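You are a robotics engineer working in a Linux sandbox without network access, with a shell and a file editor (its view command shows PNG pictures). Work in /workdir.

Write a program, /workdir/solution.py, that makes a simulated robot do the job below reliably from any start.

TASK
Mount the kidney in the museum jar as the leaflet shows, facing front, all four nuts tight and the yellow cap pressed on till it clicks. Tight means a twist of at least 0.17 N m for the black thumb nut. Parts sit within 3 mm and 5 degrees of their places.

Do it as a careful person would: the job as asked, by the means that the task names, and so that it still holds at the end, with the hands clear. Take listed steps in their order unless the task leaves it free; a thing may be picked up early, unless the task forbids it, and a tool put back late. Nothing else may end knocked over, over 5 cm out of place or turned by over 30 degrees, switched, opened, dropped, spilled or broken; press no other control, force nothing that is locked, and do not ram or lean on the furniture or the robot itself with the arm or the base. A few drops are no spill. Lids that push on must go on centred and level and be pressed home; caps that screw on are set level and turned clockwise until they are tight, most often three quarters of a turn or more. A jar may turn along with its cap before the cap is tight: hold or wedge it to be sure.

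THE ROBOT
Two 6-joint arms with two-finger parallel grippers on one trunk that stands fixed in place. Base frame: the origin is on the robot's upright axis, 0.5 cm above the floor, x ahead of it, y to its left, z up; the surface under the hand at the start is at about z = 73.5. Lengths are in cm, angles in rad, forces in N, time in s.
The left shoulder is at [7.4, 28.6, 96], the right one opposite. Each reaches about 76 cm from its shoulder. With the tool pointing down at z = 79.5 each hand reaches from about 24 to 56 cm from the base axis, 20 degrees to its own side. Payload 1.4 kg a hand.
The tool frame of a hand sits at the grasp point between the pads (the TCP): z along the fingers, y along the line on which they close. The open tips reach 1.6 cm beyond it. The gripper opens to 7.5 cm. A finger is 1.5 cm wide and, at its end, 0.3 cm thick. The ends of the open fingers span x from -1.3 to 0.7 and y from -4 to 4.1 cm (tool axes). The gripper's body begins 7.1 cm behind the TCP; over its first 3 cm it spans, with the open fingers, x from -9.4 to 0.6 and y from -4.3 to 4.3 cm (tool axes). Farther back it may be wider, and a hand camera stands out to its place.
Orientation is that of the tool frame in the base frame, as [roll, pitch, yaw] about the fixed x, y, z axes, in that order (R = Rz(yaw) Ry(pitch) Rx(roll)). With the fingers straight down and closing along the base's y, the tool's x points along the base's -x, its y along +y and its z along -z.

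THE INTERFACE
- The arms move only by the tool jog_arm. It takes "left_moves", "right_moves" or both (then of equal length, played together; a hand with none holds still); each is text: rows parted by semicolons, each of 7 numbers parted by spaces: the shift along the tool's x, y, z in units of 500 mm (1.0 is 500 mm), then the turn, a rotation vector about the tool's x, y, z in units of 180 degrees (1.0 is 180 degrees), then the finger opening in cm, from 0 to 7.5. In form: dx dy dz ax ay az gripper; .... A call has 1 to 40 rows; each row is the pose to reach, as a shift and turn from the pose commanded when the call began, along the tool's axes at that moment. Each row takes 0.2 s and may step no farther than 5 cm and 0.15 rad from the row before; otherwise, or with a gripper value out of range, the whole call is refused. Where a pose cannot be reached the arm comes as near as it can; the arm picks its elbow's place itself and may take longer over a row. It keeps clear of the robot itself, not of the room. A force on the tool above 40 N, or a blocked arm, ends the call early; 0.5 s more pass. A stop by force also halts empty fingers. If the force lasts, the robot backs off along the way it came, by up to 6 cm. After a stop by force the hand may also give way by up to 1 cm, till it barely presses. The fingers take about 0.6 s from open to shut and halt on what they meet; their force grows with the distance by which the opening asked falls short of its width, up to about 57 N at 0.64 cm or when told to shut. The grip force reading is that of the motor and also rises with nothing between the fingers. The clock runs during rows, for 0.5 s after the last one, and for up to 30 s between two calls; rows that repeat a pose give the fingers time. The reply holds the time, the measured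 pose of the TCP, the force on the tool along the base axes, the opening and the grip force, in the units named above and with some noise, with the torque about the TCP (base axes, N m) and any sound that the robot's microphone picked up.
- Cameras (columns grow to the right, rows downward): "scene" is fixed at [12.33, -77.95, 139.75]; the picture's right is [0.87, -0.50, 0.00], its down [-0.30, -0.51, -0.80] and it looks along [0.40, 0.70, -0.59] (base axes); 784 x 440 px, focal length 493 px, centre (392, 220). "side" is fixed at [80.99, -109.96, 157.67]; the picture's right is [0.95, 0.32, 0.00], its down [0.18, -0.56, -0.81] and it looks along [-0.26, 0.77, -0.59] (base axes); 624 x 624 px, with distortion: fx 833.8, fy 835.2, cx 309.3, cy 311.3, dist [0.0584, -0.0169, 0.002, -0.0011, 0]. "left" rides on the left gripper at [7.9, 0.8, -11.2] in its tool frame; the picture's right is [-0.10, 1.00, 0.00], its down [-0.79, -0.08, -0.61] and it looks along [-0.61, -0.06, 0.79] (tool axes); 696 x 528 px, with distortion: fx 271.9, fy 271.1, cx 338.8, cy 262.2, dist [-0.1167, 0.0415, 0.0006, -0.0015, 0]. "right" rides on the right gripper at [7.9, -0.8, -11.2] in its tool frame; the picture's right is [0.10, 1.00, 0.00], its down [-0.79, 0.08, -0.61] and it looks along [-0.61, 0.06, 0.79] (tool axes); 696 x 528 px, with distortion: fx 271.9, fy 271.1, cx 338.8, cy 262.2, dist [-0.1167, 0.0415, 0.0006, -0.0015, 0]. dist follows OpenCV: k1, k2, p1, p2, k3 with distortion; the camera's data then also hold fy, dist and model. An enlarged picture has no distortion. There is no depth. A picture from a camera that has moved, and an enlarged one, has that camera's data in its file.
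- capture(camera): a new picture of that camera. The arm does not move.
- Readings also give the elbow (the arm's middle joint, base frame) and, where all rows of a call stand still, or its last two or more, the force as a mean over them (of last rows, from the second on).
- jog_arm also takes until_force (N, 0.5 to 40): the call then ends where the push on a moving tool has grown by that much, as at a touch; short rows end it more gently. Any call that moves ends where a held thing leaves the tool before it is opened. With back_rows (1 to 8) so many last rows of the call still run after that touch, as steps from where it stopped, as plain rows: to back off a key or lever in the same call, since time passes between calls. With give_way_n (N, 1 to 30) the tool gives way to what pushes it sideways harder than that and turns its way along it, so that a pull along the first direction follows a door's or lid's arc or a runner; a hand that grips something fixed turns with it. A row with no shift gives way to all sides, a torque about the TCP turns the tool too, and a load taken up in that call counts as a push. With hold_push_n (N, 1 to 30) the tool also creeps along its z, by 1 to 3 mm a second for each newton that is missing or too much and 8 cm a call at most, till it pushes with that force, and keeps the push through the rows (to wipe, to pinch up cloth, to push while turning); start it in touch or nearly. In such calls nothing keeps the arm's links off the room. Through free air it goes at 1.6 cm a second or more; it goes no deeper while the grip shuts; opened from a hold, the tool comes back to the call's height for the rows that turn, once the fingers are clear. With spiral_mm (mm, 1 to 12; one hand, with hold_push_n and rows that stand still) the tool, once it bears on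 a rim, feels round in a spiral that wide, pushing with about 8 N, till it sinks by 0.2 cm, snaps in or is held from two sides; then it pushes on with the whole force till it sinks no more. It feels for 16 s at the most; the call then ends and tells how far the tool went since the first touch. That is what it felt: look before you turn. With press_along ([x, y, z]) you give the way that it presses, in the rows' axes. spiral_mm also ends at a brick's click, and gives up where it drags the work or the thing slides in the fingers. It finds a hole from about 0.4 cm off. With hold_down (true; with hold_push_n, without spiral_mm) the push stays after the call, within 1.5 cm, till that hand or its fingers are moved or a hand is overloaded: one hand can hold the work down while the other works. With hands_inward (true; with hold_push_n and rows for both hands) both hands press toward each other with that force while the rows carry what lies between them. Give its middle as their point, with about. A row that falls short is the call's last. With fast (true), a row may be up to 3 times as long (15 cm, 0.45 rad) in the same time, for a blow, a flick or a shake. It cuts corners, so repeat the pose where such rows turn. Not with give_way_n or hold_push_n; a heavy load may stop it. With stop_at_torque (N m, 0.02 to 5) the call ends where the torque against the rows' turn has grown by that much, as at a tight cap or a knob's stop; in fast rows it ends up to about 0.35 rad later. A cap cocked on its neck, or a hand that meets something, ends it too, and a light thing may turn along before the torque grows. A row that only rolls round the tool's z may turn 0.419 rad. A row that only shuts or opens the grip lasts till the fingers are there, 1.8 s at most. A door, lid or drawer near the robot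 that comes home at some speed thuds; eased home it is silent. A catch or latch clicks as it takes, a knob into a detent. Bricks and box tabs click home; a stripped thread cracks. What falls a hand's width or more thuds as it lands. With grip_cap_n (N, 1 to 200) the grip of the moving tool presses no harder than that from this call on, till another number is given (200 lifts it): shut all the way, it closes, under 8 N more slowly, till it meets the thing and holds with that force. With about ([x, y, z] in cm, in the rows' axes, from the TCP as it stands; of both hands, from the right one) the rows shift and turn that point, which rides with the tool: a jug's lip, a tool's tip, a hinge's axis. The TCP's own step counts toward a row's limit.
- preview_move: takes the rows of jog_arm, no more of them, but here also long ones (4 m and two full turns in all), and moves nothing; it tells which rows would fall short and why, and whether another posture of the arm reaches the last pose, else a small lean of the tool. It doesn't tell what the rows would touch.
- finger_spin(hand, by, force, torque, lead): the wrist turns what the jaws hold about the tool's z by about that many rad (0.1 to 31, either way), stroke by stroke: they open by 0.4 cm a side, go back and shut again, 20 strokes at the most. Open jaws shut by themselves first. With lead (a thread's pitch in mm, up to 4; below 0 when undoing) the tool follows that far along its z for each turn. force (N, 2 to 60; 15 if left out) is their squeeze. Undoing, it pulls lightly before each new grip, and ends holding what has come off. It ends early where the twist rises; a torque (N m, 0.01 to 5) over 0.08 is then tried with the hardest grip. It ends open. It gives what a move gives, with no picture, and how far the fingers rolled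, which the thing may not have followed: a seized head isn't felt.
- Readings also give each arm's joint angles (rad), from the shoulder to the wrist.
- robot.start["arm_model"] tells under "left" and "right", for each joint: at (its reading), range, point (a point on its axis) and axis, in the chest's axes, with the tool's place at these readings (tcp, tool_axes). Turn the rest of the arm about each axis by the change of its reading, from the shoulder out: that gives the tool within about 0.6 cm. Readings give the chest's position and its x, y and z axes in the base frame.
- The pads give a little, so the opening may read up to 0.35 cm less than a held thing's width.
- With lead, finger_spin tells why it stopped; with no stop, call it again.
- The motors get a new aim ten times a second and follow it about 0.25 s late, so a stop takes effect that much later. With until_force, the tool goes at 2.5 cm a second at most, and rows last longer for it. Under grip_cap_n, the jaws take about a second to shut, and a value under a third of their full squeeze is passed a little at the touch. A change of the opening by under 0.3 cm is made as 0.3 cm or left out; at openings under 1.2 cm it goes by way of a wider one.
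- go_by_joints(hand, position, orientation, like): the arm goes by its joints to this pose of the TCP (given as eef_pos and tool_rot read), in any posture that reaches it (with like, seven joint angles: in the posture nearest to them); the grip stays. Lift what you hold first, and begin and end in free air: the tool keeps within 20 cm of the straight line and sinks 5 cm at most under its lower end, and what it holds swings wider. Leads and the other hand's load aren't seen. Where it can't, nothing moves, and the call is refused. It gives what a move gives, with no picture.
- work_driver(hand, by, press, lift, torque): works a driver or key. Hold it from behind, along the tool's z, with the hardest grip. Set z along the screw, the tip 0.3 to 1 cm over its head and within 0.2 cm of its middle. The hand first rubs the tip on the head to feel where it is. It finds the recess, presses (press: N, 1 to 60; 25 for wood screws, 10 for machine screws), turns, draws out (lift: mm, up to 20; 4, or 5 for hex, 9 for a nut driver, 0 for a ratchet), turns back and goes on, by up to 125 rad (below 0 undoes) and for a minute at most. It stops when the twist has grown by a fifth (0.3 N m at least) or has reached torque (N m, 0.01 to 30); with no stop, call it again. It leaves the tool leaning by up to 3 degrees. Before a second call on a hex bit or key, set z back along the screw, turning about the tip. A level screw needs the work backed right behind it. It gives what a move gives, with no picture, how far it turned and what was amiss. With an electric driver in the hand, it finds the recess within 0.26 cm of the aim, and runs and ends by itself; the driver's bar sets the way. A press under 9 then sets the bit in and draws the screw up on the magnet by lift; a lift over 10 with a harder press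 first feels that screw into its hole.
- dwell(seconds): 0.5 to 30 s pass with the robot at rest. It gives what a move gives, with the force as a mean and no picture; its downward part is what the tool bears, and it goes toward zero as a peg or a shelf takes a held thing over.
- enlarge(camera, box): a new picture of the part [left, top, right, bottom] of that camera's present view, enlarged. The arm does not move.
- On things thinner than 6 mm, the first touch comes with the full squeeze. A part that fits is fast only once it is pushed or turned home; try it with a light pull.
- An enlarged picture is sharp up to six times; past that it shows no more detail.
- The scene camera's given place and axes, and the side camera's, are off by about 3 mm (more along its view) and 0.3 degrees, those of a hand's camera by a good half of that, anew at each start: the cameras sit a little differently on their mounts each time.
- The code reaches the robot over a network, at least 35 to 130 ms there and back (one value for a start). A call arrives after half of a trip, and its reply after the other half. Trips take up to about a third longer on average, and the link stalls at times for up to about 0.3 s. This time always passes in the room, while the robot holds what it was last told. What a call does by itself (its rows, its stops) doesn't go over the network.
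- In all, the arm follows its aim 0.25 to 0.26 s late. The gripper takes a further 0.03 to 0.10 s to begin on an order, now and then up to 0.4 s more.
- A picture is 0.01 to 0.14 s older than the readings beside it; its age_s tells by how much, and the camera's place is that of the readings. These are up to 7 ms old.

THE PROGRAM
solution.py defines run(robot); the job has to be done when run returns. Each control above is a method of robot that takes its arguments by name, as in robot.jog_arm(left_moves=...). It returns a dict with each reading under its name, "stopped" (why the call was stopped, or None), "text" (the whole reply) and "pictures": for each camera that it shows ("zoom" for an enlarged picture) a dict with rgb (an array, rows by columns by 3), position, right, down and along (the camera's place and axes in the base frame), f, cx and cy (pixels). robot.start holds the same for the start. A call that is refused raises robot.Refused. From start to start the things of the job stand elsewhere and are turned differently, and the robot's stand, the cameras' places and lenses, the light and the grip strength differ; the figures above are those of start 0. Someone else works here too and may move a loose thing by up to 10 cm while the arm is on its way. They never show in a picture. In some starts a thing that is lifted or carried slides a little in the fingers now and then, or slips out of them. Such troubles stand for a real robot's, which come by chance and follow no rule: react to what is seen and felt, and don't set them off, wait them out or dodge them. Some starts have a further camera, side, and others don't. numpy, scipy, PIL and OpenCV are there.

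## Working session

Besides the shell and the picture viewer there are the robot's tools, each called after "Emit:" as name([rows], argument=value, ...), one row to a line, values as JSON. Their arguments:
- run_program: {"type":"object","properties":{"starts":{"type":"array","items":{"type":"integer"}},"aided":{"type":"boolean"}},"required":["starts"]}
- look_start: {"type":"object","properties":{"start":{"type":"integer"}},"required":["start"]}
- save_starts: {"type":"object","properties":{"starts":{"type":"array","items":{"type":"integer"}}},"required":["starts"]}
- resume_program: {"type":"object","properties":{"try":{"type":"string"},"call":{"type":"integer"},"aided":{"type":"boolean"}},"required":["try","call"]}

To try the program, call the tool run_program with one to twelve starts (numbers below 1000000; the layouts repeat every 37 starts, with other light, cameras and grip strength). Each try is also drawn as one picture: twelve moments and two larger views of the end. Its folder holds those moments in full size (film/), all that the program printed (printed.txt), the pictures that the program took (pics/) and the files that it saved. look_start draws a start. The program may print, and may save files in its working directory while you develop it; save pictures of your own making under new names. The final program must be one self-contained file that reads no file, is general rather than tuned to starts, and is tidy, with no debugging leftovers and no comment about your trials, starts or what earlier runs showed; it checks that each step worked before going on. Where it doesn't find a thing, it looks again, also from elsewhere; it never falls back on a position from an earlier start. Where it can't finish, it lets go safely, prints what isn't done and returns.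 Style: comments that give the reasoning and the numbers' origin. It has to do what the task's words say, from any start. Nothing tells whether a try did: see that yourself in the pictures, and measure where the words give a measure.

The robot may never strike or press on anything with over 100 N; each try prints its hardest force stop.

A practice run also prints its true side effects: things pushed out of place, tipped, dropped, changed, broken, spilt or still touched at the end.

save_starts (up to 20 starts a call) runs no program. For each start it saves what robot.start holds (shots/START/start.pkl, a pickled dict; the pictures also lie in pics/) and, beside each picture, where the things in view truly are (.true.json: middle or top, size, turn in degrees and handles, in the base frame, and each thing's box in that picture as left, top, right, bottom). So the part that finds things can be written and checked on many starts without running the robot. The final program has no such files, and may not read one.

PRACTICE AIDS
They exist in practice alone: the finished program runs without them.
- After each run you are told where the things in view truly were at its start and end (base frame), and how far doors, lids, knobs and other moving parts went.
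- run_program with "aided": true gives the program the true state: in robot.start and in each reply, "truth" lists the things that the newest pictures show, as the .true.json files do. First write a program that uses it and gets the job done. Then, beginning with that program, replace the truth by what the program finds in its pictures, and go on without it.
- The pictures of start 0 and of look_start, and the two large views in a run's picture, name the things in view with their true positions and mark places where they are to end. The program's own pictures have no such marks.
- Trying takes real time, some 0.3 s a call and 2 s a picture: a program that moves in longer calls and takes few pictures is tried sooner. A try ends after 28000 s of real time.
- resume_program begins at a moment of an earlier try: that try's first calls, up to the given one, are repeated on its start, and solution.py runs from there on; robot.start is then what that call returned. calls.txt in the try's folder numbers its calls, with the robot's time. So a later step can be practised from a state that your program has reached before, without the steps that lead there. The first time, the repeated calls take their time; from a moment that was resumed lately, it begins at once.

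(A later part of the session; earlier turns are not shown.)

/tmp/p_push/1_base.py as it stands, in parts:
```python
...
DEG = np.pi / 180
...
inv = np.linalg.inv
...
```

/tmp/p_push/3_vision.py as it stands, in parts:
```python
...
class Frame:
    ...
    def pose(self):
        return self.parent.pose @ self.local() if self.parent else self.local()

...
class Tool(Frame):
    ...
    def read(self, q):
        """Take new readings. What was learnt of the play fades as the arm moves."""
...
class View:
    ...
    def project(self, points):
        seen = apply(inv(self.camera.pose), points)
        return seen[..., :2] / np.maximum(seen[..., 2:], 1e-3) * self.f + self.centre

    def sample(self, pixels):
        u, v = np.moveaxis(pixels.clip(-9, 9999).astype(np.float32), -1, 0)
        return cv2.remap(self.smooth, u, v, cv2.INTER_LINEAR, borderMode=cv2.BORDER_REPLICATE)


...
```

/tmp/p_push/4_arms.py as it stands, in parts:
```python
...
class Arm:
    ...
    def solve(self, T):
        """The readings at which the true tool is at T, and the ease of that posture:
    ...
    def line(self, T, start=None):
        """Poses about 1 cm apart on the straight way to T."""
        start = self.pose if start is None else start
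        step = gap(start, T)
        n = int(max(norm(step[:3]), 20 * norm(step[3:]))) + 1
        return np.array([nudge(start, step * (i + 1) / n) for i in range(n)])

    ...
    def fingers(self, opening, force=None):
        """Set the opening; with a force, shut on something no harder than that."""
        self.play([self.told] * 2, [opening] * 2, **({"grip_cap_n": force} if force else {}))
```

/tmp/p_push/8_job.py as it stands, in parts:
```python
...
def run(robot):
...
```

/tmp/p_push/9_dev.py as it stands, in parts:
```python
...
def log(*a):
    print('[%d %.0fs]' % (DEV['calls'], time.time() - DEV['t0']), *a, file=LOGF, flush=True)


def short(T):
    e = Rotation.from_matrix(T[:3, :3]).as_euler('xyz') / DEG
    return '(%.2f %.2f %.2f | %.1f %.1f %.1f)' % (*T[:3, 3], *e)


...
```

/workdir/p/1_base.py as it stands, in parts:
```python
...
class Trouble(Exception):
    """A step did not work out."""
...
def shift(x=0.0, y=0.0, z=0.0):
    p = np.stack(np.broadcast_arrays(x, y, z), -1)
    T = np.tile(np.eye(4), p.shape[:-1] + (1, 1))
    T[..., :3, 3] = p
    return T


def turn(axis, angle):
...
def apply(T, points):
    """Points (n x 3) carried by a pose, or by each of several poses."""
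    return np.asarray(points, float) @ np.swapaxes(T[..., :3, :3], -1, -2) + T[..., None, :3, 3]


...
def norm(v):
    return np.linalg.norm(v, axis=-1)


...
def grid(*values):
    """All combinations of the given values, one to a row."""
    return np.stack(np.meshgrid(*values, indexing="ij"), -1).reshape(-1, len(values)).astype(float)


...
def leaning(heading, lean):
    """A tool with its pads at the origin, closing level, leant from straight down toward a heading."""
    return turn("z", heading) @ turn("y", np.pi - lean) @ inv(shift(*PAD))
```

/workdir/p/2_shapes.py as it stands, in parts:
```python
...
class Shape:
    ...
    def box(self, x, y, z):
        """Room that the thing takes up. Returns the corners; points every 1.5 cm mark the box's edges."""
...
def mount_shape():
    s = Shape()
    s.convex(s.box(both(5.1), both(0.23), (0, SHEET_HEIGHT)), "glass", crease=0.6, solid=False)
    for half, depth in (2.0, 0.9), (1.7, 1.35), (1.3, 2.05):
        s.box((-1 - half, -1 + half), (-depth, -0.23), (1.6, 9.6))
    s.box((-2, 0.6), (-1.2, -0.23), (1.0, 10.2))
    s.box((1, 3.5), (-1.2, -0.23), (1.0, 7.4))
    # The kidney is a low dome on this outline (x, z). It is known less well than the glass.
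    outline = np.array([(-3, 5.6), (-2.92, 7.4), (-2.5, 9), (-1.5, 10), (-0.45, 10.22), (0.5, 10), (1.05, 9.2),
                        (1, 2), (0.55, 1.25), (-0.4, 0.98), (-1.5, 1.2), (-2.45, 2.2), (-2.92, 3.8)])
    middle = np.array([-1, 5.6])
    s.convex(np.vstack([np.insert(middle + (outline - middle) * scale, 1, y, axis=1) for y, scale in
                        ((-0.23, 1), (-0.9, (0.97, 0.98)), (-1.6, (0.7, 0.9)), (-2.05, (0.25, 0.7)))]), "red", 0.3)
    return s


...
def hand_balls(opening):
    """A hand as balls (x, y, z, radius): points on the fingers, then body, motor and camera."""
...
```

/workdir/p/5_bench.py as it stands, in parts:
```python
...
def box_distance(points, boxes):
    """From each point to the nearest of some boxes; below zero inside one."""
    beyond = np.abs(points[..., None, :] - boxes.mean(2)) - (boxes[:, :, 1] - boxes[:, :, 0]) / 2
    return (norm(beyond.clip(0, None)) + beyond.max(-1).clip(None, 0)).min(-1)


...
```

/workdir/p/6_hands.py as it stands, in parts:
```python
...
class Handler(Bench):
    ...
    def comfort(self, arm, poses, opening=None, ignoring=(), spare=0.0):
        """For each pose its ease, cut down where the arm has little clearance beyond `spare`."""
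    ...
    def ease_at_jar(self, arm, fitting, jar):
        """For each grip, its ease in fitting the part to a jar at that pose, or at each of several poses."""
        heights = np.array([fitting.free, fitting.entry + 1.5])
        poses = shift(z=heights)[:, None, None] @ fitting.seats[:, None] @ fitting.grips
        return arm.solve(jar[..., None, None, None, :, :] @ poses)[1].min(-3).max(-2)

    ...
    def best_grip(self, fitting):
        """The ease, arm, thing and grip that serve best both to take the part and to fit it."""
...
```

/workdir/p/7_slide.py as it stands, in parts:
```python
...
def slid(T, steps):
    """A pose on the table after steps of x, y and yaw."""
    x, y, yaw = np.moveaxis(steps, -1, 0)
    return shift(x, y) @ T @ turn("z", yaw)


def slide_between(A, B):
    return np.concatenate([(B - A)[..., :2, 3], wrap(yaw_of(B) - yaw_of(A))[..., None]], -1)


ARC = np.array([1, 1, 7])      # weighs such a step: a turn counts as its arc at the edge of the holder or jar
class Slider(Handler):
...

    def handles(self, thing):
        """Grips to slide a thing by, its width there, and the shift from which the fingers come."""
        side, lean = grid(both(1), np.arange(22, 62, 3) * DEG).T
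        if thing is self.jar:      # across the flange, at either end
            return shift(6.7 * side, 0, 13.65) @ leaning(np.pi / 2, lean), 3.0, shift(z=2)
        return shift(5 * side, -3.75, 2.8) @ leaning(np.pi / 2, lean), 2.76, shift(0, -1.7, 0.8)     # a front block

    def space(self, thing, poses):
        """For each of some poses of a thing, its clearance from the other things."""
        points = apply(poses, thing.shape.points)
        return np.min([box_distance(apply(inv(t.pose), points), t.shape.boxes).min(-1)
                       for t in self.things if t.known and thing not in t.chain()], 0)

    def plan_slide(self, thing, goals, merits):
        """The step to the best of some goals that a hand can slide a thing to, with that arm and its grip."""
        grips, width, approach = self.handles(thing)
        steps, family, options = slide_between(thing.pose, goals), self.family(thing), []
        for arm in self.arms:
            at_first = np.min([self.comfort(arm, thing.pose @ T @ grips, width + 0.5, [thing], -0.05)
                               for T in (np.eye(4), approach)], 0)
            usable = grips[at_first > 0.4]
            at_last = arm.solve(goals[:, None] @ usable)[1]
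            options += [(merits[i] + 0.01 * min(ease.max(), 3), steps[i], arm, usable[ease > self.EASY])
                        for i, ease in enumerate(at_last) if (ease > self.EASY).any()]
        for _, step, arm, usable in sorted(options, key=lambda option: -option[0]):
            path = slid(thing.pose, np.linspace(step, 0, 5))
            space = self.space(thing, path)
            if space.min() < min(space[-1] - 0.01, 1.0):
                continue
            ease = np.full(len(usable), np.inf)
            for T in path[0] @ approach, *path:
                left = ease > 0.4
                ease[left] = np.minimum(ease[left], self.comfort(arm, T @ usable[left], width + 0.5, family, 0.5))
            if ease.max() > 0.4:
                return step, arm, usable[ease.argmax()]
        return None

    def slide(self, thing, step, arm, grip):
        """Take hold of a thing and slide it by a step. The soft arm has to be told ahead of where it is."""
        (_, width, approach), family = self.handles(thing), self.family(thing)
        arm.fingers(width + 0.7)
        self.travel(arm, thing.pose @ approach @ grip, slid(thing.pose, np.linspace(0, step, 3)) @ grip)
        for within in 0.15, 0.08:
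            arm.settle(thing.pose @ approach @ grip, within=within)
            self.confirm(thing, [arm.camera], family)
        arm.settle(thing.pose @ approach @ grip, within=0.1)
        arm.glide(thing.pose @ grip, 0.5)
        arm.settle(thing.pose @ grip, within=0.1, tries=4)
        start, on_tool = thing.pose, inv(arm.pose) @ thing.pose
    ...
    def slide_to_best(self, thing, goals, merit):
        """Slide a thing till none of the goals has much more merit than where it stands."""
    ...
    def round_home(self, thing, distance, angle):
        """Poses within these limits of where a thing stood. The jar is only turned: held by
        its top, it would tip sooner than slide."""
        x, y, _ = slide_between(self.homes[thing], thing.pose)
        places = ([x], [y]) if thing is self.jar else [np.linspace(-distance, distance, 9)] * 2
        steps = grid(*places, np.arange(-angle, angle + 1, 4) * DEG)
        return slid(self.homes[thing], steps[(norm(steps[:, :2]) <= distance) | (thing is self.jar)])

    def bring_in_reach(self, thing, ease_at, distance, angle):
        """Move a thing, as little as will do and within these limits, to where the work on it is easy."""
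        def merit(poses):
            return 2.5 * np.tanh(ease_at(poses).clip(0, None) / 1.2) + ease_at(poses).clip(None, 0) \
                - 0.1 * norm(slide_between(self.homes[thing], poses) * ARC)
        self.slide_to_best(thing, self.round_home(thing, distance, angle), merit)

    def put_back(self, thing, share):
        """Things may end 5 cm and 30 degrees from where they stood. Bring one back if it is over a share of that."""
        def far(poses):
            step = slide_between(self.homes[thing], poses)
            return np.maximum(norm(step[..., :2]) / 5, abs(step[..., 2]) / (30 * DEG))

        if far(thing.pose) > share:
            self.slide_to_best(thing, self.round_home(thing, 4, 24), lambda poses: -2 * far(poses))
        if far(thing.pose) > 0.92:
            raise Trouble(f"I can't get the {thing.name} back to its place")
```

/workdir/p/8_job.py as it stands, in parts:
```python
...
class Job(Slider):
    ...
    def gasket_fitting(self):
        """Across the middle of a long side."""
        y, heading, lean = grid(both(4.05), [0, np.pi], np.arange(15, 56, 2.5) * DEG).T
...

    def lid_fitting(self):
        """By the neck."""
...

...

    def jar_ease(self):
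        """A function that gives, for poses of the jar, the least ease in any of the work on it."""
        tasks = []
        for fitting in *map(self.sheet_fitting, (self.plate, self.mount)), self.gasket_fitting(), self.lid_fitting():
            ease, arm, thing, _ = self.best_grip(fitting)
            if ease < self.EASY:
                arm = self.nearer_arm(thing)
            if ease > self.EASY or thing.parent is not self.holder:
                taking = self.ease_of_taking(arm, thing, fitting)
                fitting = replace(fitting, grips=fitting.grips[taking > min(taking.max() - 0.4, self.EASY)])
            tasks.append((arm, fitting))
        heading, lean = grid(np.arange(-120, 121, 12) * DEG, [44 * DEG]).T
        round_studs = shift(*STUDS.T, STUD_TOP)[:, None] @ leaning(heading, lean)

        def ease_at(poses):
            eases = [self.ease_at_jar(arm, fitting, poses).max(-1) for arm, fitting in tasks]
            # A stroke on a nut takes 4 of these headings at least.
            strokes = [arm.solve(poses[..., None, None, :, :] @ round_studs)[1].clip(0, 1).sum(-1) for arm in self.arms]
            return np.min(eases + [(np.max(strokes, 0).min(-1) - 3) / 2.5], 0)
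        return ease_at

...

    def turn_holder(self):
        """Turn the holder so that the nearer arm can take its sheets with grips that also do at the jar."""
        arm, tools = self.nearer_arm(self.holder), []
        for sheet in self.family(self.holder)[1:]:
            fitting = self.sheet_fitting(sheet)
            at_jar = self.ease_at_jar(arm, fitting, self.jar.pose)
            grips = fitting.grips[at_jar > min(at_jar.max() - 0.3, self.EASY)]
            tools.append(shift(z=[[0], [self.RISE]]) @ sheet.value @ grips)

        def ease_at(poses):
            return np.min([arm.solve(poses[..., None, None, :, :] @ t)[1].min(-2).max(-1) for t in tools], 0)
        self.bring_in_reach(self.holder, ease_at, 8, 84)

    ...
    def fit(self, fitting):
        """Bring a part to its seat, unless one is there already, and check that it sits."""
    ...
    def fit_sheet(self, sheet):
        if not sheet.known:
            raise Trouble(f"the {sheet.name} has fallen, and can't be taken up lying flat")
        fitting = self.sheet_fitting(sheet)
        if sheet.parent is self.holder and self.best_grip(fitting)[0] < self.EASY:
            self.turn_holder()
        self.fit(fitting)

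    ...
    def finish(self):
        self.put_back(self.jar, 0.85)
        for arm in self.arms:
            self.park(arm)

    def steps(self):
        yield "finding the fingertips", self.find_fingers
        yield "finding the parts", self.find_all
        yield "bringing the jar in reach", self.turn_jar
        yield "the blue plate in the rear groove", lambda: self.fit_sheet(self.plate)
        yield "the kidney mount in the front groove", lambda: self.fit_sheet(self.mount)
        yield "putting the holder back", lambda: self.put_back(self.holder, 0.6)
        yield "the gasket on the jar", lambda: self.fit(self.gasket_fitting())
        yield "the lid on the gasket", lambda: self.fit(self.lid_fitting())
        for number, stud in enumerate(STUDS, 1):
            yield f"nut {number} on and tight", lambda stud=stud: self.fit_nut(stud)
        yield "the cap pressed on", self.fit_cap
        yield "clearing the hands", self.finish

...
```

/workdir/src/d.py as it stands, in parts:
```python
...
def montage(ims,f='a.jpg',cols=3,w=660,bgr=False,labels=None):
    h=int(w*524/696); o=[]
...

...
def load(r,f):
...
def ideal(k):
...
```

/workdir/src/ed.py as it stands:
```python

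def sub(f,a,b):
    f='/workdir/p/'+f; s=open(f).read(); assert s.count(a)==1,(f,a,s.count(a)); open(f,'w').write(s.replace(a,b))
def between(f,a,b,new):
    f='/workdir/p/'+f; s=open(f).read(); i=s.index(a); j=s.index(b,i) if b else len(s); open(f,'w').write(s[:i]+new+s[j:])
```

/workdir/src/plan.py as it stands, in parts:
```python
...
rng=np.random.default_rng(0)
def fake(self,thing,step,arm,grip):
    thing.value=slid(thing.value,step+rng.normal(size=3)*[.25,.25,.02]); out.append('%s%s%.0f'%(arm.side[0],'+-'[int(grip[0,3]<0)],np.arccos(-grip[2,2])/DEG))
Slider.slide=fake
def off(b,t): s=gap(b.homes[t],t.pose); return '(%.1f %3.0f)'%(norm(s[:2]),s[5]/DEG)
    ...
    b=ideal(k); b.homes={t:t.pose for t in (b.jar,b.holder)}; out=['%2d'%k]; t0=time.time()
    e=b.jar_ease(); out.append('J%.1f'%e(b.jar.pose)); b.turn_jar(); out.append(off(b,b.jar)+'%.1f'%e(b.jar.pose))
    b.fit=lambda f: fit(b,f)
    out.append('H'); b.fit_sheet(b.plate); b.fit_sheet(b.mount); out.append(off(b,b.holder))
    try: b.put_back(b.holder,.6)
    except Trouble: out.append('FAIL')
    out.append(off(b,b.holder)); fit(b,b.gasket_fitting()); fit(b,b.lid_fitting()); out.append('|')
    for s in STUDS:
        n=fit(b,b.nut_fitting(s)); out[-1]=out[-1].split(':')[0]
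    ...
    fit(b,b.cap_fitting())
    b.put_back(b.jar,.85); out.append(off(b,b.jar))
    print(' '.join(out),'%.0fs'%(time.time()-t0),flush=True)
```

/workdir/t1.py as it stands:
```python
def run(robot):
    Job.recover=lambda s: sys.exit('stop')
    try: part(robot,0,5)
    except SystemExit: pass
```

```bash
cd /workdir && python3 - <<'E'
exec(open('src/ed.py').read())
between('7_slide.py','    def handles','    def space','''    def handles(self, thing):
        """The ways to hold a thing for sliding it: grips, its width there, and the shift from which the fingers come."""
        if thing is self.jar:      # across the flange
            places = [((-8.2, 0), (-5.2, 0), 13.65)]
        else:                      # across the corners of a front block, or of it and the next, clear of the kidney
            places = [((-6.38, y), (-3.62, -4), 2.6) for y in (-2.73, -0.83)]
        for a, b, z in places:
            for left, right in np.array([(a, b), (b, a)]) * [[[1, 1]], [[-1, 1]]]:
                x, y = right - left
                way = shift(*(left + right) / 2, z) @ turn("z", np.arctan2(x, -y))
                approach = shift(z=2) if thing is self.jar else way @ shift(-2, 0, 1.2) @ inv(way)
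                yield way @ leaning(0, np.arange(22, 62, 3) * DEG), np.hypot(x, y), approach

''')
between('7_slide.py','    def plan_slide','        arm.fingers(width + 0.7)','''    def plan_slide(self, thing, goals, merits):
        """The step to the best of some goals that a hand can slide a thing to, with that arm and its hold."""
        steps, family, options = slide_between(thing.pose, goals), self.family(thing), []
        for grips, width, approach in self.handles(thing):
            for arm in self.arms:
                at_first = np.min([self.comfort(arm, thing.pose @ T @ grips, width + 0.7, [thing])
                                   for T in (np.eye(4), approach)], 0)
                usable = grips[at_first > 0.4]
                at_last = arm.solve(goals[:, None] @ usable)[1]
                options += [(merits[i] + 0.1 * min(ease.max(), at_first.max(), 3), steps[i], arm,
                             usable[ease > self.EASY], width, approach)
                            for i, ease in enumerate(at_last) if (ease > self.EASY).any()]
        for _, step, arm, usable, width, approach in sorted(options, key=lambda option: -option[0]):
            path = slid(thing.pose, np.linspace(step, 0, 5))
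            space = self.space(thing, path)
            if space.min() < min(space[-1] - 0.01, 1.0):
                continue
            ease = self.comfort(arm, thing.pose @ usable, width + 0.7, [thing])
            for T in path[0] @ approach, *path:
                left = ease > 0.4
                ease[left] = np.minimum(ease[left], self.comfort(arm, T @ usable[left], width + 0.7, family, 0.5))
            if ease.max() > 0.4:
                return step, arm, usable[ease.argmax()], width, approach
        return None

    def slide(self, thing, step, arm, grip, width, approach):
        """Take hold of a thing and slide it by a step. The soft arm has to be told ahead of where it is."""
        family = self.family(thing)
''')
s=open('src/plan.py').read().replace("step,arm,grip)","step,arm,grip,w,ap)").replace("'+-'[int(grip[0,3]<0)]","'+-'[int(grip[0,3]<0)]*(1+int(w>4))").replace("out.append('|')","out.append('|')\n    if os.environ.get('Q'): print(' '.join(out),'%.0fs'%(time.time()-t0),flush=True); continue")
open('src/plan.py','w').write(s)
E
Q=1 ./pl
```

```text
 0 J2.0 2.0 H FAIL r75:2.5/2.9   r38:1.7/6.8 r24:9.3/3.1 | 2s
 1 J2.0 2.0 H l66:5.0/3.8 l60:6.1/3.9   r38:1.7/1.7 r40:3.1/3.5 | 1s
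 2 J1.2 1.2 H l--40 l75:3.0/3.1 l69:3.5/3.1 (0.0  13) (0.0  13) r35:1.7/1.9 r36:3.5/3.1 | 2s
 3 J2.4 2.4 H l--40 l72:3.0/4.0 l45:3.4/3.6 (0.1  32) l-46 (0.4  -1) l15:1.8/2.0 r36:3.8/3.2 | 4s
 4 J2.4 2.4 H l--40 l75:2.9/4.8 l39:4.3/3.3 (0.4  28) l-40 (0.6  -1) l15:1.8/2.6 r44:9.6/3.4 | 4s
 5 J-0.6 l-49 (0.2 -12)0.7 H l60:6.2/3.6 l54:7.4/3.7   l33:1.7/1.9 FAIL | 1s
 6 J1.1 1.1 H l--40 l75:1.0/1.1 l75:5.0/2.6 (0.3  32) l-43 (0.4   0) l30:1.7/1.7 r52:5.0/3.6 | 1s
 7 J2.0 2.0 H l--40 l78:2.4/2.5 l57:5.5/3.3 (0.2  11) (0.2  11) l20:1.8/2.2 r32:6.1/3.2 | 3s
 8 J0.9 0.9 H l++49 l--49 l84:3.2/2.9 l81:5.5/2.9 (4.3  68) l-49 l+49 (0.2   1) l55:1.3/1.9 r48:4.9/3.5 | 1s
 9 J0.1 0.1 H l--40 l84:3.0/1.9 l81:3.3/2.0 (0.5  50) l-43 (0.4   0) l52:1.7/1.5 r56:0.7/0.3 | 1s
10 J1.4 1.4 H l87:0.9/1.4 l72:3.1/3.2   l28:1.7/2.1 r36:12.7/3.4 | 1s
11 J2.0 2.0 H r75:2.2/3.0 l66:3.8/3.2   r15:1.8/3.0 r20:10.2/3.2 | 1s
12 J1.5 1.5 H l87:1.2/1.3 l78:2.2/2.0   r30:1.7/6.1 r24:10.8/3.1 | 1s
13 J1.6 1.6 H l57:4.1/3.4 l51:7.3/3.5   l25:1.8/1.9 r32:4.6/3.3 | 1s
14 J-4.2 l-52 (0.4  26)1.2 H l--40 l87:3.0/4.6 l60:3.8/3.7 (3.4  40) l-43 (0.3   1) l40:1.7/2.3 r40:6.2/3.1 | 3s
15 J-5.8 l-58 (0.3  28)1.2 H l--40 l84:3.2/5.4 l63:5.0/3.6 (0.3  23) l-46 (0.3   2) l45:1.7/2.1 r40:12.6/3.2 | 3s
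16 J1.8 1.8 H l--40 l75:3.2/3.4 l66:4.5/3.3 (0.1  12) (0.1  12) l25:1.8/2.1 r32:9.8/3.0 | 3s
17 J1.6 1.6 H l--40 l75:3.0/4.5 l51:5.3/3.0 (1.6  37) l-43 (0.6   1) l23:1.8/2.0 r40:3.9/3.5 | 3s
18 J1.1 1.1 H l84:2.5/1.2 l84:2.5/1.1   r20:1.8/3.0 r28:10.2/3.1 | 1s
19 J2.5 2.5 H l++40 l--40 l72:3.0/3.0 l63:4.9/3.0 (2.0  48) l-43 (0.4  -1) l18:1.8/2.0 r36:10.0/3.2 | 4s
20 J1.2 1.2 H l--43 l78:2.1/2.4 l72:4.2/3.2 (0.4  36) l-43 (0.6  -1) l33:1.7/1.8 r36:3.9/3.9 | 2s
21 J1.5 1.5 H l--40 l72:3.1/3.0 l66:3.9/3.6 (0.2  32) l-34 (0.3  -0) r35:1.7/1.8 r36:7.5/3.5 | 3s
22 J1.2 1.2 H l--40 l81:2.5/2.6 l78:2.8/2.8 (0.4   8) (0.4   8) r35:1.7/1.8 r40:3.5/5.0 | 2s
23 J1.1 1.1 H l--40 l84:3.2/2.9 l78:4.2/3.0 (0.2  11) (0.2  11) r25:1.8/3.9 r52:0.5/4.8 | 1s
24 J0.0 l-61 (0.3   8)0.8 H l--46 l84:2.7/3.9 l75:3.9/3.2 (0.3  36) l-43 (0.1   0) r52:1.7/1.2 r40:3.1/4.9 | 2s
25 J3.6 3.6 H l--40 l63:3.2/5.2 l42:6.1/3.1 (0.2   9) (0.2   9) l15:1.8/3.4 r52:4.7/3.9 | 5s
26 J3.2 3.2 H l--40 l57:3.5/3.3 l51:6.2/3.1 (0.5  30) l-25 (0.4   0) l15:1.8/3.3 l40:3.9/4.8 | 4s
27 J-3.0 l-55 (0.4   6)-1.1 H l--40 l84:2.9/1.3 l81:3.2/1.0 (0.6  24) l-43 (0.3   1) l52:1.7/1.9 r56:1.0/1.4 | 2s
28 J1.2 1.2 H FAIL FAIL   l43:1.7/2.1 r32:11.5/3.0 | 2s
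29 J1.6 1.6 H r72:2.1/4.6 r69:3.0/5.1   l33:1.7/2.2 r24:10.4/3.0 | 1s
30 J1.6 1.6 H l--40 l81:2.4/2.5 l78:2.7/2.6 (0.3  28) l-40 (0.3  -1) r28:1.7/4.1 r28:3.1/3.7 | 2s
31 J0.1 l-58 (0.3  22)1.6 H l--40 l78:2.9/5.5 l66:4.7/3.9 (0.1  20) l-40 (0.5   1) l48:1.7/2.2 r32:3.3/4.0 | 3s
32 J2.0 2.0 H r78:1.3/2.6 r72:3.6/3.3   l20:1.8/2.3 r36:9.1/3.3 | 1s
33 J1.4 1.4 H r69:3.2/3.8 r60:2.9/5.4   r18:1.8/3.8 r20:7.9/3.2 | 1s
34 J2.4 2.4 H l++40 l75:2.8/2.7 l69:3.9/3.1 (6.5  65) l-46 (0.3   2) l20:1.8/2.1 r40:11.3/3.2 | 3s
35 J1.4 1.4 H l--40 l75:1.4/1.3 l75:4.7/2.8 (0.4  13) (0.4  13) l33:1.7/1.8 r52:5.3/2.6 | 1s
36 J1.4 1.4 H l++40 l--40 l81:2.7/1.4 l75:4.6/2.6 (2.1  47) l-46 (0.4   1) l35:1.7/1.9 r40:11.6/3.1 | 2s
```

```bash
cd /workdir && ./mk t1.py
```

```text
(no output)
```

Emit:
run_program(starts=[14,20])

```text
start 14: the program ran to its end; ended at 64 s after 72 calls; force stops 0; side effects: none; picture: runs/027_start14/film.png
truly, at the start (base frame, cm): blue backing plate middle [69.9, 15.8, 81.2], turned -103.0 degrees; kidney mount middle [63.0, 17.4, 81.2], turned -103.0 degrees; red fibre gasket middle [51.5, 26.3, 76.4], turned -115.0 degrees; clear jar lid middle [65.5, -34.3, 76.2], turned -104.0 degrees; black thumb nut middle [45.0, -3.0, 75.5], turned -33.0 degrees; black thumb nut middle [34.5, -21.7, 75.5], turned -77.0 degrees; black thumb nut middle [39.9, -3.6, 75.5], turned -16.0 degrees; black thumb nut middle [36.7, -14.6, 75.5], turned -13.0 degrees; yellow filler cap middle [43.3, -32.5, 75.6], turned 107.0 degrees; museum jar middle [56.5, -1.3, 83.2], turned -102.0 degrees; gasket rest middle [51.5, 26.3, 75.5], turned -115.0 degrees
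truly, at the end (base frame, cm): blue backing plate middle [69.9, 15.8, 81.2], turned -103.0 degrees; kidney mount middle [63.0, 17.4, 81.2], turned -103.0 degrees; red fibre gasket middle [51.5, 26.3, 76.4], turned -115.0 degrees; clear jar lid middle [65.5, -34.3, 76.2], turned -104.0 degrees; black thumb nut middle [45.0, -3.0, 75.5], turned -33.0 degrees; black thumb nut middle [34.5, -21.7, 75.5], turned -77.0 degrees; black thumb nut middle [39.9, -3.6, 75.5], turned -16.0 degrees; black thumb nut middle [36.7, -14.6, 75.5], turned -13.0 degrees; yellow filler cap middle [43.3, -32.5, 75.6], turned 107.0 degrees; museum jar middle [55.1, -1.6, 83.2], turned -81.0 degrees; plate holder middle [66.4, 16.6, 76.5], turned -103.0 degrees; gasket rest middle [51.5, 26.3, 75.5], turned -115.0 degrees
Mishap: neither hand can bring the blue plate to the jar

start 20: the program ran to its end; ended at 33 s after 44 calls; force stops 0; side effects: none; picture: runs/027_start20/film.png
truly, at the start (base frame, cm): blue backing plate middle [70.9, 17.6, 79.6], turned -102.0 degrees; kidney mount middle [64.0, 19.1, 79.6], turned -102.0 degrees; red fibre gasket middle [39.9, 27.5, 74.8], turned -75.0 degrees; clear jar lid middle [59.3, -23.8, 74.6], turned -21.0 degrees; black thumb nut middle [33.1, -12.8, 73.9], turned 9.0 degrees; black thumb nut middle [33.1, -22.1, 73.9], turned 62.0 degrees; black thumb nut middle [43.0, -1.5, 73.9], turned 11.0 degrees; black thumb nut middle [41.4, -13.2, 73.9], turned 5.0 degrees; yellow filler cap middle [50.6, -36.6, 74.0], turned 15.0 degrees; museum jar middle [53.0, 0.0, 81.6], turned -93.0 degrees; gasket rest middle [39.9, 27.5, 73.9], turned -75.0 degrees
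truly, at the end (base frame, cm): blue backing plate middle [70.9, 17.6, 79.6], turned -102.0 degrees; kidney mount middle [64.0, 19.1, 79.6], turned -102.0 degrees; red fibre gasket middle [39.9, 27.5, 74.8], turned -75.0 degrees; clear jar lid middle [59.3, -23.8, 74.6], turned -21.0 degrees; black thumb nut middle [33.1, -12.8, 73.9], turned 9.0 degrees; black thumb nut middle [33.1, -22.1, 73.9], turned 62.0 degrees; black thumb nut middle [43.0, -1.5, 73.9], turned 11.0 degrees; black thumb nut middle [41.4, -13.2, 73.9], turned 5.0 degrees; yellow filler cap middle [50.6, -36.6, 74.0], turned 15.0 degrees; gasket rest middle [39.9, 27.5, 73.9], turned -75.0 degrees
Mishap: neither hand can bring the blue plate to the jar
```

```bash
cd /workdir && cat > L <<'E'
#!/bin/bash
# usage: L run.start from-pattern [exclude-regex] [width]
d=$(ls -d /workdir/runs/${1/./*_start}); sed -n "/$2/,\$p" $d/log.txt | grep -Ev "CHECKPOINT|${3:-xxxxx}" | sed 's/  */ /g' | cut -c1-${4:-170}
E
chmod +x L; ./L 027.14 'STEP 2' 'lower [1-9]\.'; ./L 027.20 'STEP 2' 'lower [1-9]\.'
```

```text
[44 49s] ===== STEP 2 bringing the jar in reach clock 34.2
[44 49s] plan jar -4.818194653327872 1.4336073851429063 (array([ 0., 0., 28.]), 'left', '(-6.70 -0.82 14.23 | 180.0 52.0 -90.0)')
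[50 55s] o010 0.3s l:0.78 jar (56.50 -1.48 -0.00 | 0.0 0.0 -102.1) d0.19
[53 57s] o011 0.3s l:0.77 jar (56.50 -1.48 -0.00 | 0.0 0.0 -102.1) d0.01
[60 63s] slide 0.6 0.4 of 3.4 (-0.29 0.13 0.00 | 0.2 0.5 3.4) 2.99 [-0.16 -0.02 -0.55]
[61 65s] slide 1.2 1.0 of 3.4 (-0.38 -0.02 -0.10 | 0.0 1.0 7.9) 3.02 [-0.07 0. -0.71]
[62 65s] slide 1.8 1.5 of 3.4 (-0.34 -0.41 -0.15 | -0.5 1.3 12.6) 3.02 [-0.01 0.01 -0.76]
[63 66s] slide 2.4 2.1 of 3.4 (-0.33 -0.57 -0.18 | -0.4 1.5 17.0) 3.06 [-0.1 -0.04 -0.78]
[64 67s] slide 3.0 2.7 of 3.4 (-0.20 -0.96 -0.15 | -1.3 1.5 22.2) 3.06 [-0.29 -0.25 -0.57]
[65 68s] slide 3.6 3.3 of 3.4 (-0.12 -1.20 -0.17 | -1.2 2.1 26.8) 3.1 [-0.05 0.01 -0.79]
[72 75s] o012 0.5s l:0.75 r:0.80 s:0.72 jar (54.93 -1.70 0.00 | 0.0 0.0 -80.9) d0.72
[72 75s] plan jar 1.5890666682094639 1.4336073851429063 False
[72 75s] ===== STEP 3 the blue plate in the rear groove clock 63.9
[72 76s] plan holder -16.32850929206721 2.0290341089747113 None
[72 76s] grip left -15.443321408244174 (-4.04 0.00 11.59 | 180.0 30.0 180.0)
[72 76s] TROUBLE neither hand can bring the blue plate to the jar
[44 49s] ===== STEP 2 bringing the jar in reach clock 33.1
[44 49s] ===== STEP 3 the blue plate in the rear groove clock 33.1
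[44 50s] plan holder -17.92221131955978 1.9999644327710497 None
[44 50s] grip left -16.327950713413642 (-4.04 0.00 11.59 | 180.0 30.0 180.0)
[44 50s] TROUBLE neither hand can bring the blue plate to the jar
```

```bash
cd /workdir && cat > src/e6.py <<'E'
exec(open('/workdir/src/d.py').read())
b=load('027.20','cp_03'); print(short(b.mount.value))
bs=[b,ideal(0),ideal(28),ideal(8)]
for G,w,ap in b.handles(b.holder):
  hand=hand_balls(round(w+.7,1)); print(w,short(G[0]))
  for g in G[2::2]:
    d=box_distance(apply(inv(b.mount.value)@g,hand[:,:3]),b.mount.shape.boxes)-hand[:,3]
    d2=box_distance(apply(inv(b.plate.value)@g,hand[:,:3]),b.plate.shape.boxes)-hand[:,3]
    print('  %.0f %.2f %.2f'%(np.arccos(-g[2,2])/DEG,d.min(),d2.min()),hand[d.argmin()],apply(inv(b.mount.value)@g,hand[:,:3])[d.argmin()], [(float(c.left.solve(c.holder.pose@g)[1].round(1)), float(c.comfort(c.left,(c.holder.pose@g)[None],3.3,c.family(c.holder),.5)[0].round(1))) for c in bs])
E
python3 src/e6.py
```

```text
(-0.00 -2.44 0.78 | 1.3 -0.0 0.1)
3.0381737935806106 (-5.18 -3.75 3.51 | 180.0 22.0 -114.7)
  28 -0.70 1.67 [-4.07 -3.7  -4.4   0.  ] [-1.21 -1.35  8.51] [(0.5, 0.5), (-5.4, -5.4), (-3.0, -3.0), (-11.3, -11.3)]
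  34 -0.81 2.77 [-4.4  -3.37 -3.5   0.  ] [-1.49 -1.16  8.01] [(2.6, 2.6), (-3.5, -3.5), (-1.1, -1.1), (-9.8, -9.8)]
  40 -0.30 3.87 [-4.4  -3.37 -3.5   0.  ] [-1.76 -1.75  8.11] [(4.7, 4.7), (-1.7, -1.7), (0.8, 0.8), (-8.3, -8.3)]
  46 0.01 5.00 [-1.45 -2.27  0.4   0.  ] [-2.71 -1.3   3.28] [(6.6, 6.6), (0.0, 0.0), (2.5, 2.5), (-7.0, -7.0)]
  52 0.04 5.38 [-0.55 -1.85  1.6   0.  ] [-2.99 -0.94  1.87] [(8.4, 6.1), (1.6, 1.6), (4.2, 4.2), (-5.6, -5.6)]
  58 0.05 5.39 [-0.55 -1.85  1.6   0.  ] [-2.99 -0.95  1.95] [(9.7, -0.4), (3.1, -0.4), (5.7, -0.4), (-4.4, -4.4)]
3.0381737935806106 (5.18 -3.75 3.51 | 180.0 22.0 -65.3)
  28 -0.47 1.67 [-3.61  3.04 -2.6   0.  ] [ 1.63 -0.73  6.69] [(0.9, 0.9), (-1.7, -1.7), (0.4, 0.4), (-4.2, -4.2)]
  34 -0.46 2.77 [-3.61  1.85 -2.6   0.  ] [ 2.93 -0.69  6.81] [(3.2, 3.2), (0.7, 0.7), (2.8, 2.8), (-1.7, -1.7)]
  40 -0.24 3.87 [-0.55  1.85  1.6   0.  ] [ 3.   -0.96  1.71] [(5.3, 5.3), (3.0, 3.0), (5.1, 5.1), (0.7, 0.7)]
  46 -0.25 5.00 [-0.55  1.85  1.6   0.  ] [ 3.   -0.95  1.79] [(7.3, 3.3), (5.1, 5.1), (7.3, 5.3), (2.9, 2.9)]
  52 -0.25 5.39 [-0.55  1.85  1.6   0.  ] [ 2.99 -0.95  1.87] [(9.1, 1.7), (7.1, 6.1), (9.4, -1.1), (5.0, -1.1)]
  58 -0.25 5.39 [-0.55  1.85  1.6   0.  ] [ 3.   -0.95  1.95] [(10.3, -2.6), (8.8, -0.4), (11.1, -7.6), (6.8, -7.6)]
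4.20315357796976 (-5.32 -2.69 3.51 | -180.0 22.0 -139.0)
  28 -0.59 0.14 [-4.4  0.  -8.6  1.8] [-5.5  -0.13 12.35] [(-2.9, -2.9), (-9.1, -9.1), (-6.7, -6.7), (-15.3, -15.3)]
  34 -0.32 1.02 [-5.3  -2.45 -4.4   0.  ] [-2.38 -0.73  9.25] [(-1.5, -1.5), (-8.2, -8.2), (-5.7, -5.7), (-14.9, -14.9)]
  40 0.09 1.99 [-0.55 -2.67  1.6   0.  ] [-2.67 -1.44  1.72] [(-0.2, -0.2), (-7.3, -7.3), (-4.8, -4.8), (-14.5, -14.5)]
  46 0.08 2.90 [-0.55 -2.67  1.6   0.  ] [-2.66 -1.43  1.8 ] [(0.9, 0.9), (-6.5, -6.5), (-4.0, -4.0), (-14.3, -14.3)]
  52 0.08 3.45 [-0.55 -2.67  1.6   0.  ] [-2.66 -1.43  1.88] [(2.1, 2.1), (-5.7, -5.7), (-3.2, -3.2), (-14.1, -14.1)]
  58 0.08 3.45 [-0.55 -2.67  1.6   0.  ] [-2.66 -1.43  1.96] [(3.1, -0.4), (-5.0, -5.0), (-2.4, -2.4), (-14.0, -14.0)]
4.20315357796976 (5.32 -2.69 3.51 | 180.0 22.0 -41.0)
  28 -0.58 0.15 [-4.4  0.  -8.6  1.8] [ 5.5  -0.14 12.35] [(-2.2, -2.2), (-4.4, -4.4), (-2.3, -2.3), (-6.2, -6.2)]
  34 -0.15 1.03 [-3.61  2.45 -2.6   0.  ] [ 2.69 -1.05  6.82] [(-0.8, -0.8), (-2.5, -2.5), (-0.4, -0.4), (-3.9, -3.9)]
  40 0.08 1.99 [-0.55  2.45  1.6   0.  ] [ 2.81 -1.28  1.71] [(0.6, -12.6), (-0.7, -0.7), (1.3, 1.3), (-1.8, -1.8)]
  46 0.07 2.91 [-0.55  2.45  1.6   0.  ] [ 2.81 -1.27  1.79] [(1.9, -13.6), (0.9, 0.9), (3.0, 1.7), (0.1, 0.1)]
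  52 0.07 3.45 [-0.55  2.45  1.6   0.  ] [ 2.8  -1.27  1.88] [(3.2, -14.2), (2.5, -3.1), (4.6, -2.2), (2.0, 2.0)]
  58 0.07 3.46 [-0.55  2.45  1.6   0.  ] [ 2.81 -1.27  1.96] [(4.3, -13.6), (3.9, -8.9), (6.0, -6.4), (3.6, -0.4)]
```

```bash
cd /workdir && cat > src/e8.py <<'E'
exec(open('/workdir/src/d.py').read())
ims=[]
for r,f,cams in ('026.13','s020','r'),('026.20','s010','l'):
    b,views,th=load(r,f)
    for v in views:
        if v.camera.name[0] not in cams: continue
        xs,zs=np.arange(-6,6,.02),np.arange(11.5,-.5,-.02)
        P=grid(zs,[-.7],xs)[:,::-1]
        im=v.sample(v.project(apply(b.mount.pose,P)).reshape(len(zs),len(xs),2)).astype(np.uint8)
        for x in range(-5,6): cv2.line(im,(int((x+6)*50),0),(int((x+6)*50),600),(0,255,0) if x else (255,0,0),1)
        for z in range(0,12): cv2.line(im,(0,int((11.5-z)*50)),(600,int((11.5-z)*50)),(0,255,0) if z%5 else (255,0,0),1)
        ims.append(im)
montage(ims,'a.jpg',2,600)
E
python3 src/e8.py
```

```text
(no output)
```

View /workdir/v/a.jpg

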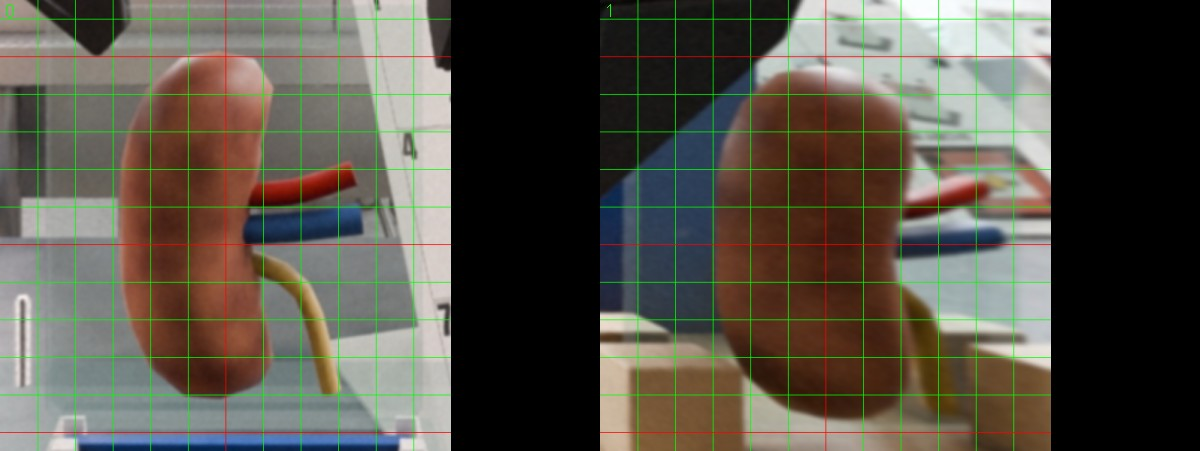

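```bash
cd /workdir && python3 - <<'E'
exec(open('src/ed.py').read())
between('2_shapes.py','    for half, depth in (2.0','    # The kidney is a low dome','''    for x, depth, z in [((-2.9, 1.2), 0.95, (3.2, 8.2)), ((-2.6, 1.2), 1.35, (2.4, 9)), ((-2.2, 0.8), 2.05, (1.5, 9.7)),
                        ((-1.6, 0.8), 1.4, (1, 10.15)), ((1, 3.05), 1.05, (1, 5)), ((1, 3.6), 1.2, (5, 7.3))]:
        s.box(x, (-depth, -0.23), z)        # the kidney, then its ureter and its vessels
''')
sub('7_slide.py','yield way @ leaning(0,','yield way @ shift(-0.3) @ leaning(0,')
between('8_job.py','    def jar_ease','            ease, arm, thing, _ =','''    def jar_ease(self, fittings):
        """A function that gives, for poses of the jar, the least ease in fitting any of these parts."""
        tasks = []
        for fitting in fittings:
''')
between('8_job.py','        heading, lean = grid(np.arange(-120, 121, 12)','    def turn_holder','''        return lambda poses: np.min([self.ease_at_jar(arm, fitting, poses).max(-1) for arm, fitting in tasks], 0)

    def turn_jar_for_sheets(self):
        ease_at = self.jar_ease(map(self.sheet_fitting, self.family(self.holder)[1:]))
        if ease_at(self.jar.pose) < self.EASY:
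            self.bring_in_reach(self.jar, ease_at, 0, 40)

    def turn_jar_for_closing(self):
        """With the lid on, the jar can't be held by its flange any more: this is how it will end."""
        ease_at = self.jar_ease([self.gasket_fitting(), self.lid_fitting()])
        if ease_at(self.jar.pose) < self.EASY or self.far(self.jar, self.jar.pose) > 0.8:
            self.bring_in_reach(self.jar, ease_at, 0, 20)

''')
sub('8_job.py','''        yield "bringing the jar in reach", self.turn_jar
''','')
sub('8_job.py','''        yield "the gasket on''','''        yield "turning the jar for its lid", self.turn_jar_for_closing
        yield "the gasket on''')
sub('8_job.py','''            self.turn_holder()
''','''            self.turn_jar_for_sheets()
            if self.best_grip(fitting)[0] < self.EASY:
                self.turn_holder()
''')
sub('8_job.py','''        self.put_back(self.jar, 0.85)
''','')
sub('8_job.py','self.put_back(self.holder, 0.6)','self.put_back(self.holder)')
between('7_slide.py','    def bring_in_reach',None,'''    def bring_in_reach(self, thing, ease_at, distance, angle):
        """Move a thing, as little as will do and within these limits, to where the work on it is easy."""
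        def merit(poses):
            ease, step = ease_at(poses), slide_between(self.homes[thing], poses)
            too_far = (abs(step[..., 2]) / DEG - angle).clip(0, None)
            return 2.5 * np.tanh(ease.clip(0, None) / 1.2) + ease.clip(None, 0) - 0.1 * norm(step * ARC) - 0.3 * too_far
        self.slide_to_best(thing, self.round_home(thing, distance, angle), merit)

    def far(self, thing, poses):
        """Things may end 5 cm and 30 degrees from where they stood: the share of that which poses take up."""
        step = slide_between(self.homes[thing], poses)
        return np.maximum(norm(step[..., :2]) / 5, abs(step[..., 2]) / (30 * DEG))

    def put_back(self, thing):
        if self.far(thing, thing.pose) > 0.6:
            self.slide_to_best(thing, self.round_home(thing, 4, 24), lambda poses: -2 * self.far(thing, poses))
        if self.far(thing, thing.pose) > 0.92:
            raise Trouble(f"I can't get the {thing.name} back to its place")


''')
s=open('src/plan.py').read()
i=s.index("    e=b.jar_ease()"); j=s.index("    b.fit=")
s=s[:i]+s[j:]
s=s.replace("b.put_back(b.holder,.6)","b.put_back(b.holder)").replace("fit(b,b.gasket_fitting())","out.append('J'+off(b,b.jar)); b.turn_jar_for_closing(); out.append(off(b,b.jar)); fit(b,b.gasket_fitting())").replace("    b.put_back(b.jar,.85); out.append(off(b,b.jar))\n","").replace("out.append('%s%s%.0f'%(arm.side[0]","out.append('%s%s%.0f'%(thing.name[0]+arm.side[0]")
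open('src/plan.py','w').write(s)
E
Q=1 ./pl; sed -i 's/part(robot,0,5)/part(robot,0,7)/' t1.py; ./mk t1.py
```

```text
 0 H hl-49 l81:2.8/2.7 l69:5.8/3.3 (2.0  53) hl-49 (0.1   0) J  r38:1.7/6.8 r24:9.3/3.1 | 1s
 1 H l66:5.0/3.8 l60:6.1/3.9   J  r38:1.7/1.7 r40:3.1/3.5 | 0s
 2 H hl--55 l75:2.4/3.1 l69:3.4/3.1 (0.4  11) (0.4  11) J  r35:1.7/1.9 r36:3.5/3.1 | 1s
 3 H hl--55 l72:3.2/4.0 l45:3.6/3.6 (0.4  32) hl-46 (0.6  -1) J  l15:1.8/2.0 r36:3.8/3.2 | 2s
 4 H hl--49 l75:2.9/4.8 l39:4.0/3.3 (0.2  28) hl-37 (0.3  -0) J  l15:1.8/2.6 r44:9.6/3.4 | 2s
 5 H l51:7.6/3.6 l45:8.9/3.6   J  l33:1.7/2.5 FAIL | 0s
 6 H hl--46 l75:1.1/1.1 l75:5.1/2.6 (0.4  32) hl-43 (0.2  -1) J  l30:1.7/1.7 r52:5.0/3.6 | 1s
 7 H hl--46 l75:3.1/3.6 l57:6.0/3.3 (0.3  12) (0.3  12) J  l20:1.8/2.2 r32:6.1/3.2 | 2s
 8 H hl+49 hl--46 l84:3.0/2.9 l81:5.7/2.9 (3.9  68) hl-49 hl+46 (0.5   2) J  l55:1.3/1.9 r48:4.9/3.5 | 1s
 9 H hl--55 l84:2.6/1.9 l81:2.9/2.0 (0.4  48) hl-43 (0.4   2) J  l52:1.7/1.5 r56:0.7/0.3 | 1s
10 H l87:0.9/1.4 l72:3.1/3.2   J  l28:1.7/2.1 r36:12.7/3.4 | 1s
11 H r75:2.2/3.0 l66:3.8/3.2   J  r15:1.8/3.0 r20:10.2/3.2 | 1s
12 H l87:1.2/1.3 l78:2.2/2.0   J  r30:1.7/6.1 r24:10.8/3.1 | 1s
13 H l57:4.1/3.4 l51:7.3/3.5   J  l25:1.8/1.9 r32:4.6/3.3 | 0s
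14 H jl-52 hl--46 l81:3.0/3.2 l72:4.1/3.1 (2.0  37) hl-43 (0.3   0) J(0.6  16) (0.6  16) l45:1.7/1.7 r44:7.6/3.3 | 1s
15 H jl-58 hl--46 l84:4.3/3.0 l81:5.8/3.0 (0.3  26) hl-46 (0.1  -0) J(0.3  15) (0.3  15) l52:1.0/1.3 r40:12.8/3.1 | 1s
16 H hl--55 l75:3.0/3.4 l66:4.6/3.3 (0.5  13) (0.5  13) J  l25:1.8/2.1 r32:9.8/3.0 | 2s
17 H hl--49 l72:3.0/4.1 l51:6.3/3.0 (2.6  37) hl-43 (0.3   2) J  l23:1.8/2.0 r40:3.9/3.5 | 2s
18 H l84:2.5/1.2 l84:2.5/1.1   J  r20:1.8/3.0 r28:10.2/3.1 | 1s
19 H hl-49 l72:3.0/3.0 l63:4.9/3.0 (2.0  49) hl-43 (0.1   0) J  l18:1.8/2.0 r36:10.0/3.2 | 2s
20 H hl--55 l81:1.7/2.0 l72:4.1/3.2 (0.4  35) hl-43 (0.4   0) J  l33:1.7/1.8 r36:3.9/3.9 | 1s
21 H hl--55 l72:3.0/3.0 l66:3.9/3.6 (0.6  31) hl-34 (0.2  -0) J  r35:1.7/1.8 r36:7.5/3.5 | 2s
22 H hl--55 l81:2.3/2.6 l78:2.7/2.8 (0.3   8) (0.3   8) J  r35:1.7/1.8 r40:3.5/5.0 | 1s
23 H hl--49 l84:3.5/2.9 l78:4.5/3.0 (0.4  12) (0.4  12) J  r25:1.8/3.9 r52:0.5/4.8 | 1s
24 H hl--49 l87:2.3/1.7 l84:2.8/2.3 (0.2  35) hl-43 (0.3   0) J  r43:1.7/1.9 r40:3.1/4.5 | 1s
25 H hl--49 l66:3.2/4.7 l42:5.8/3.1 (0.3   8) (0.3   8) J  l15:1.8/3.4 r52:4.7/3.9 | 2s
26 H hl--52 l57:3.0/3.3 l51:5.7/3.1 (0.1  28) hl-25 (0.2   1) J  l15:1.8/3.3 l40:3.9/4.8 | 2s
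27 H jl-52 hl--49 l84:2.9/3.3 l69:4.7/3.4 (0.4  24) hl-43 (0.4   2) J(0.5  18) (0.5  18) l43:1.7/1.7 r52:1.7/1.6 | 1s
28 H hl-49 l81:1.3/1.6 l75:4.1/2.2 (0.6  48) hl-46 (0.3   1) J  l43:1.7/2.1 r32:11.5/3.0 | 1s
29 H r72:2.1/4.6 r69:3.0/5.1   J  l33:1.7/2.2 r24:10.4/3.0 | 1s
30 H hl--49 l81:2.4/2.5 l78:2.7/2.6 (0.3  28) hl-40 (0.3  -1) J  r28:1.7/4.1 r28:3.1/3.7 | 1s
31 H jl-58 hl--46 l78:2.9/2.8 l75:3.3/3.8 (0.1  20) hl-37 (0.5   1) J(0.3  14) (0.3  14) r45:1.7/3.9 r32:3.3/4.1 | 1s
32 H r78:1.3/2.6 r72:3.6/3.3   J  l20:1.8/2.3 r36:9.1/3.3 | 1s
33 H r69:3.2/3.8 r60:2.9/5.4   J  r18:1.8/3.8 r20:7.9/3.2 | 1s
34 H hl-49 l75:2.6/2.7 l69:3.8/3.1 (2.6  57) hl-46 (0.3   2) J  l20:1.8/2.1 r40:11.3/3.2 | 2s
35 H hl--46 l75:1.4/1.3 l75:4.7/2.8 (0.4  13) (0.4  13) J  l33:1.7/1.8 r52:5.3/2.6 | 1s
36 H hl-49 l81:3.0/1.4 l75:4.8/2.6 (1.5  48) hl-46 (0.2  -1) J  l35:1.7/1.9 r40:11.6/3.1 | 1s
```

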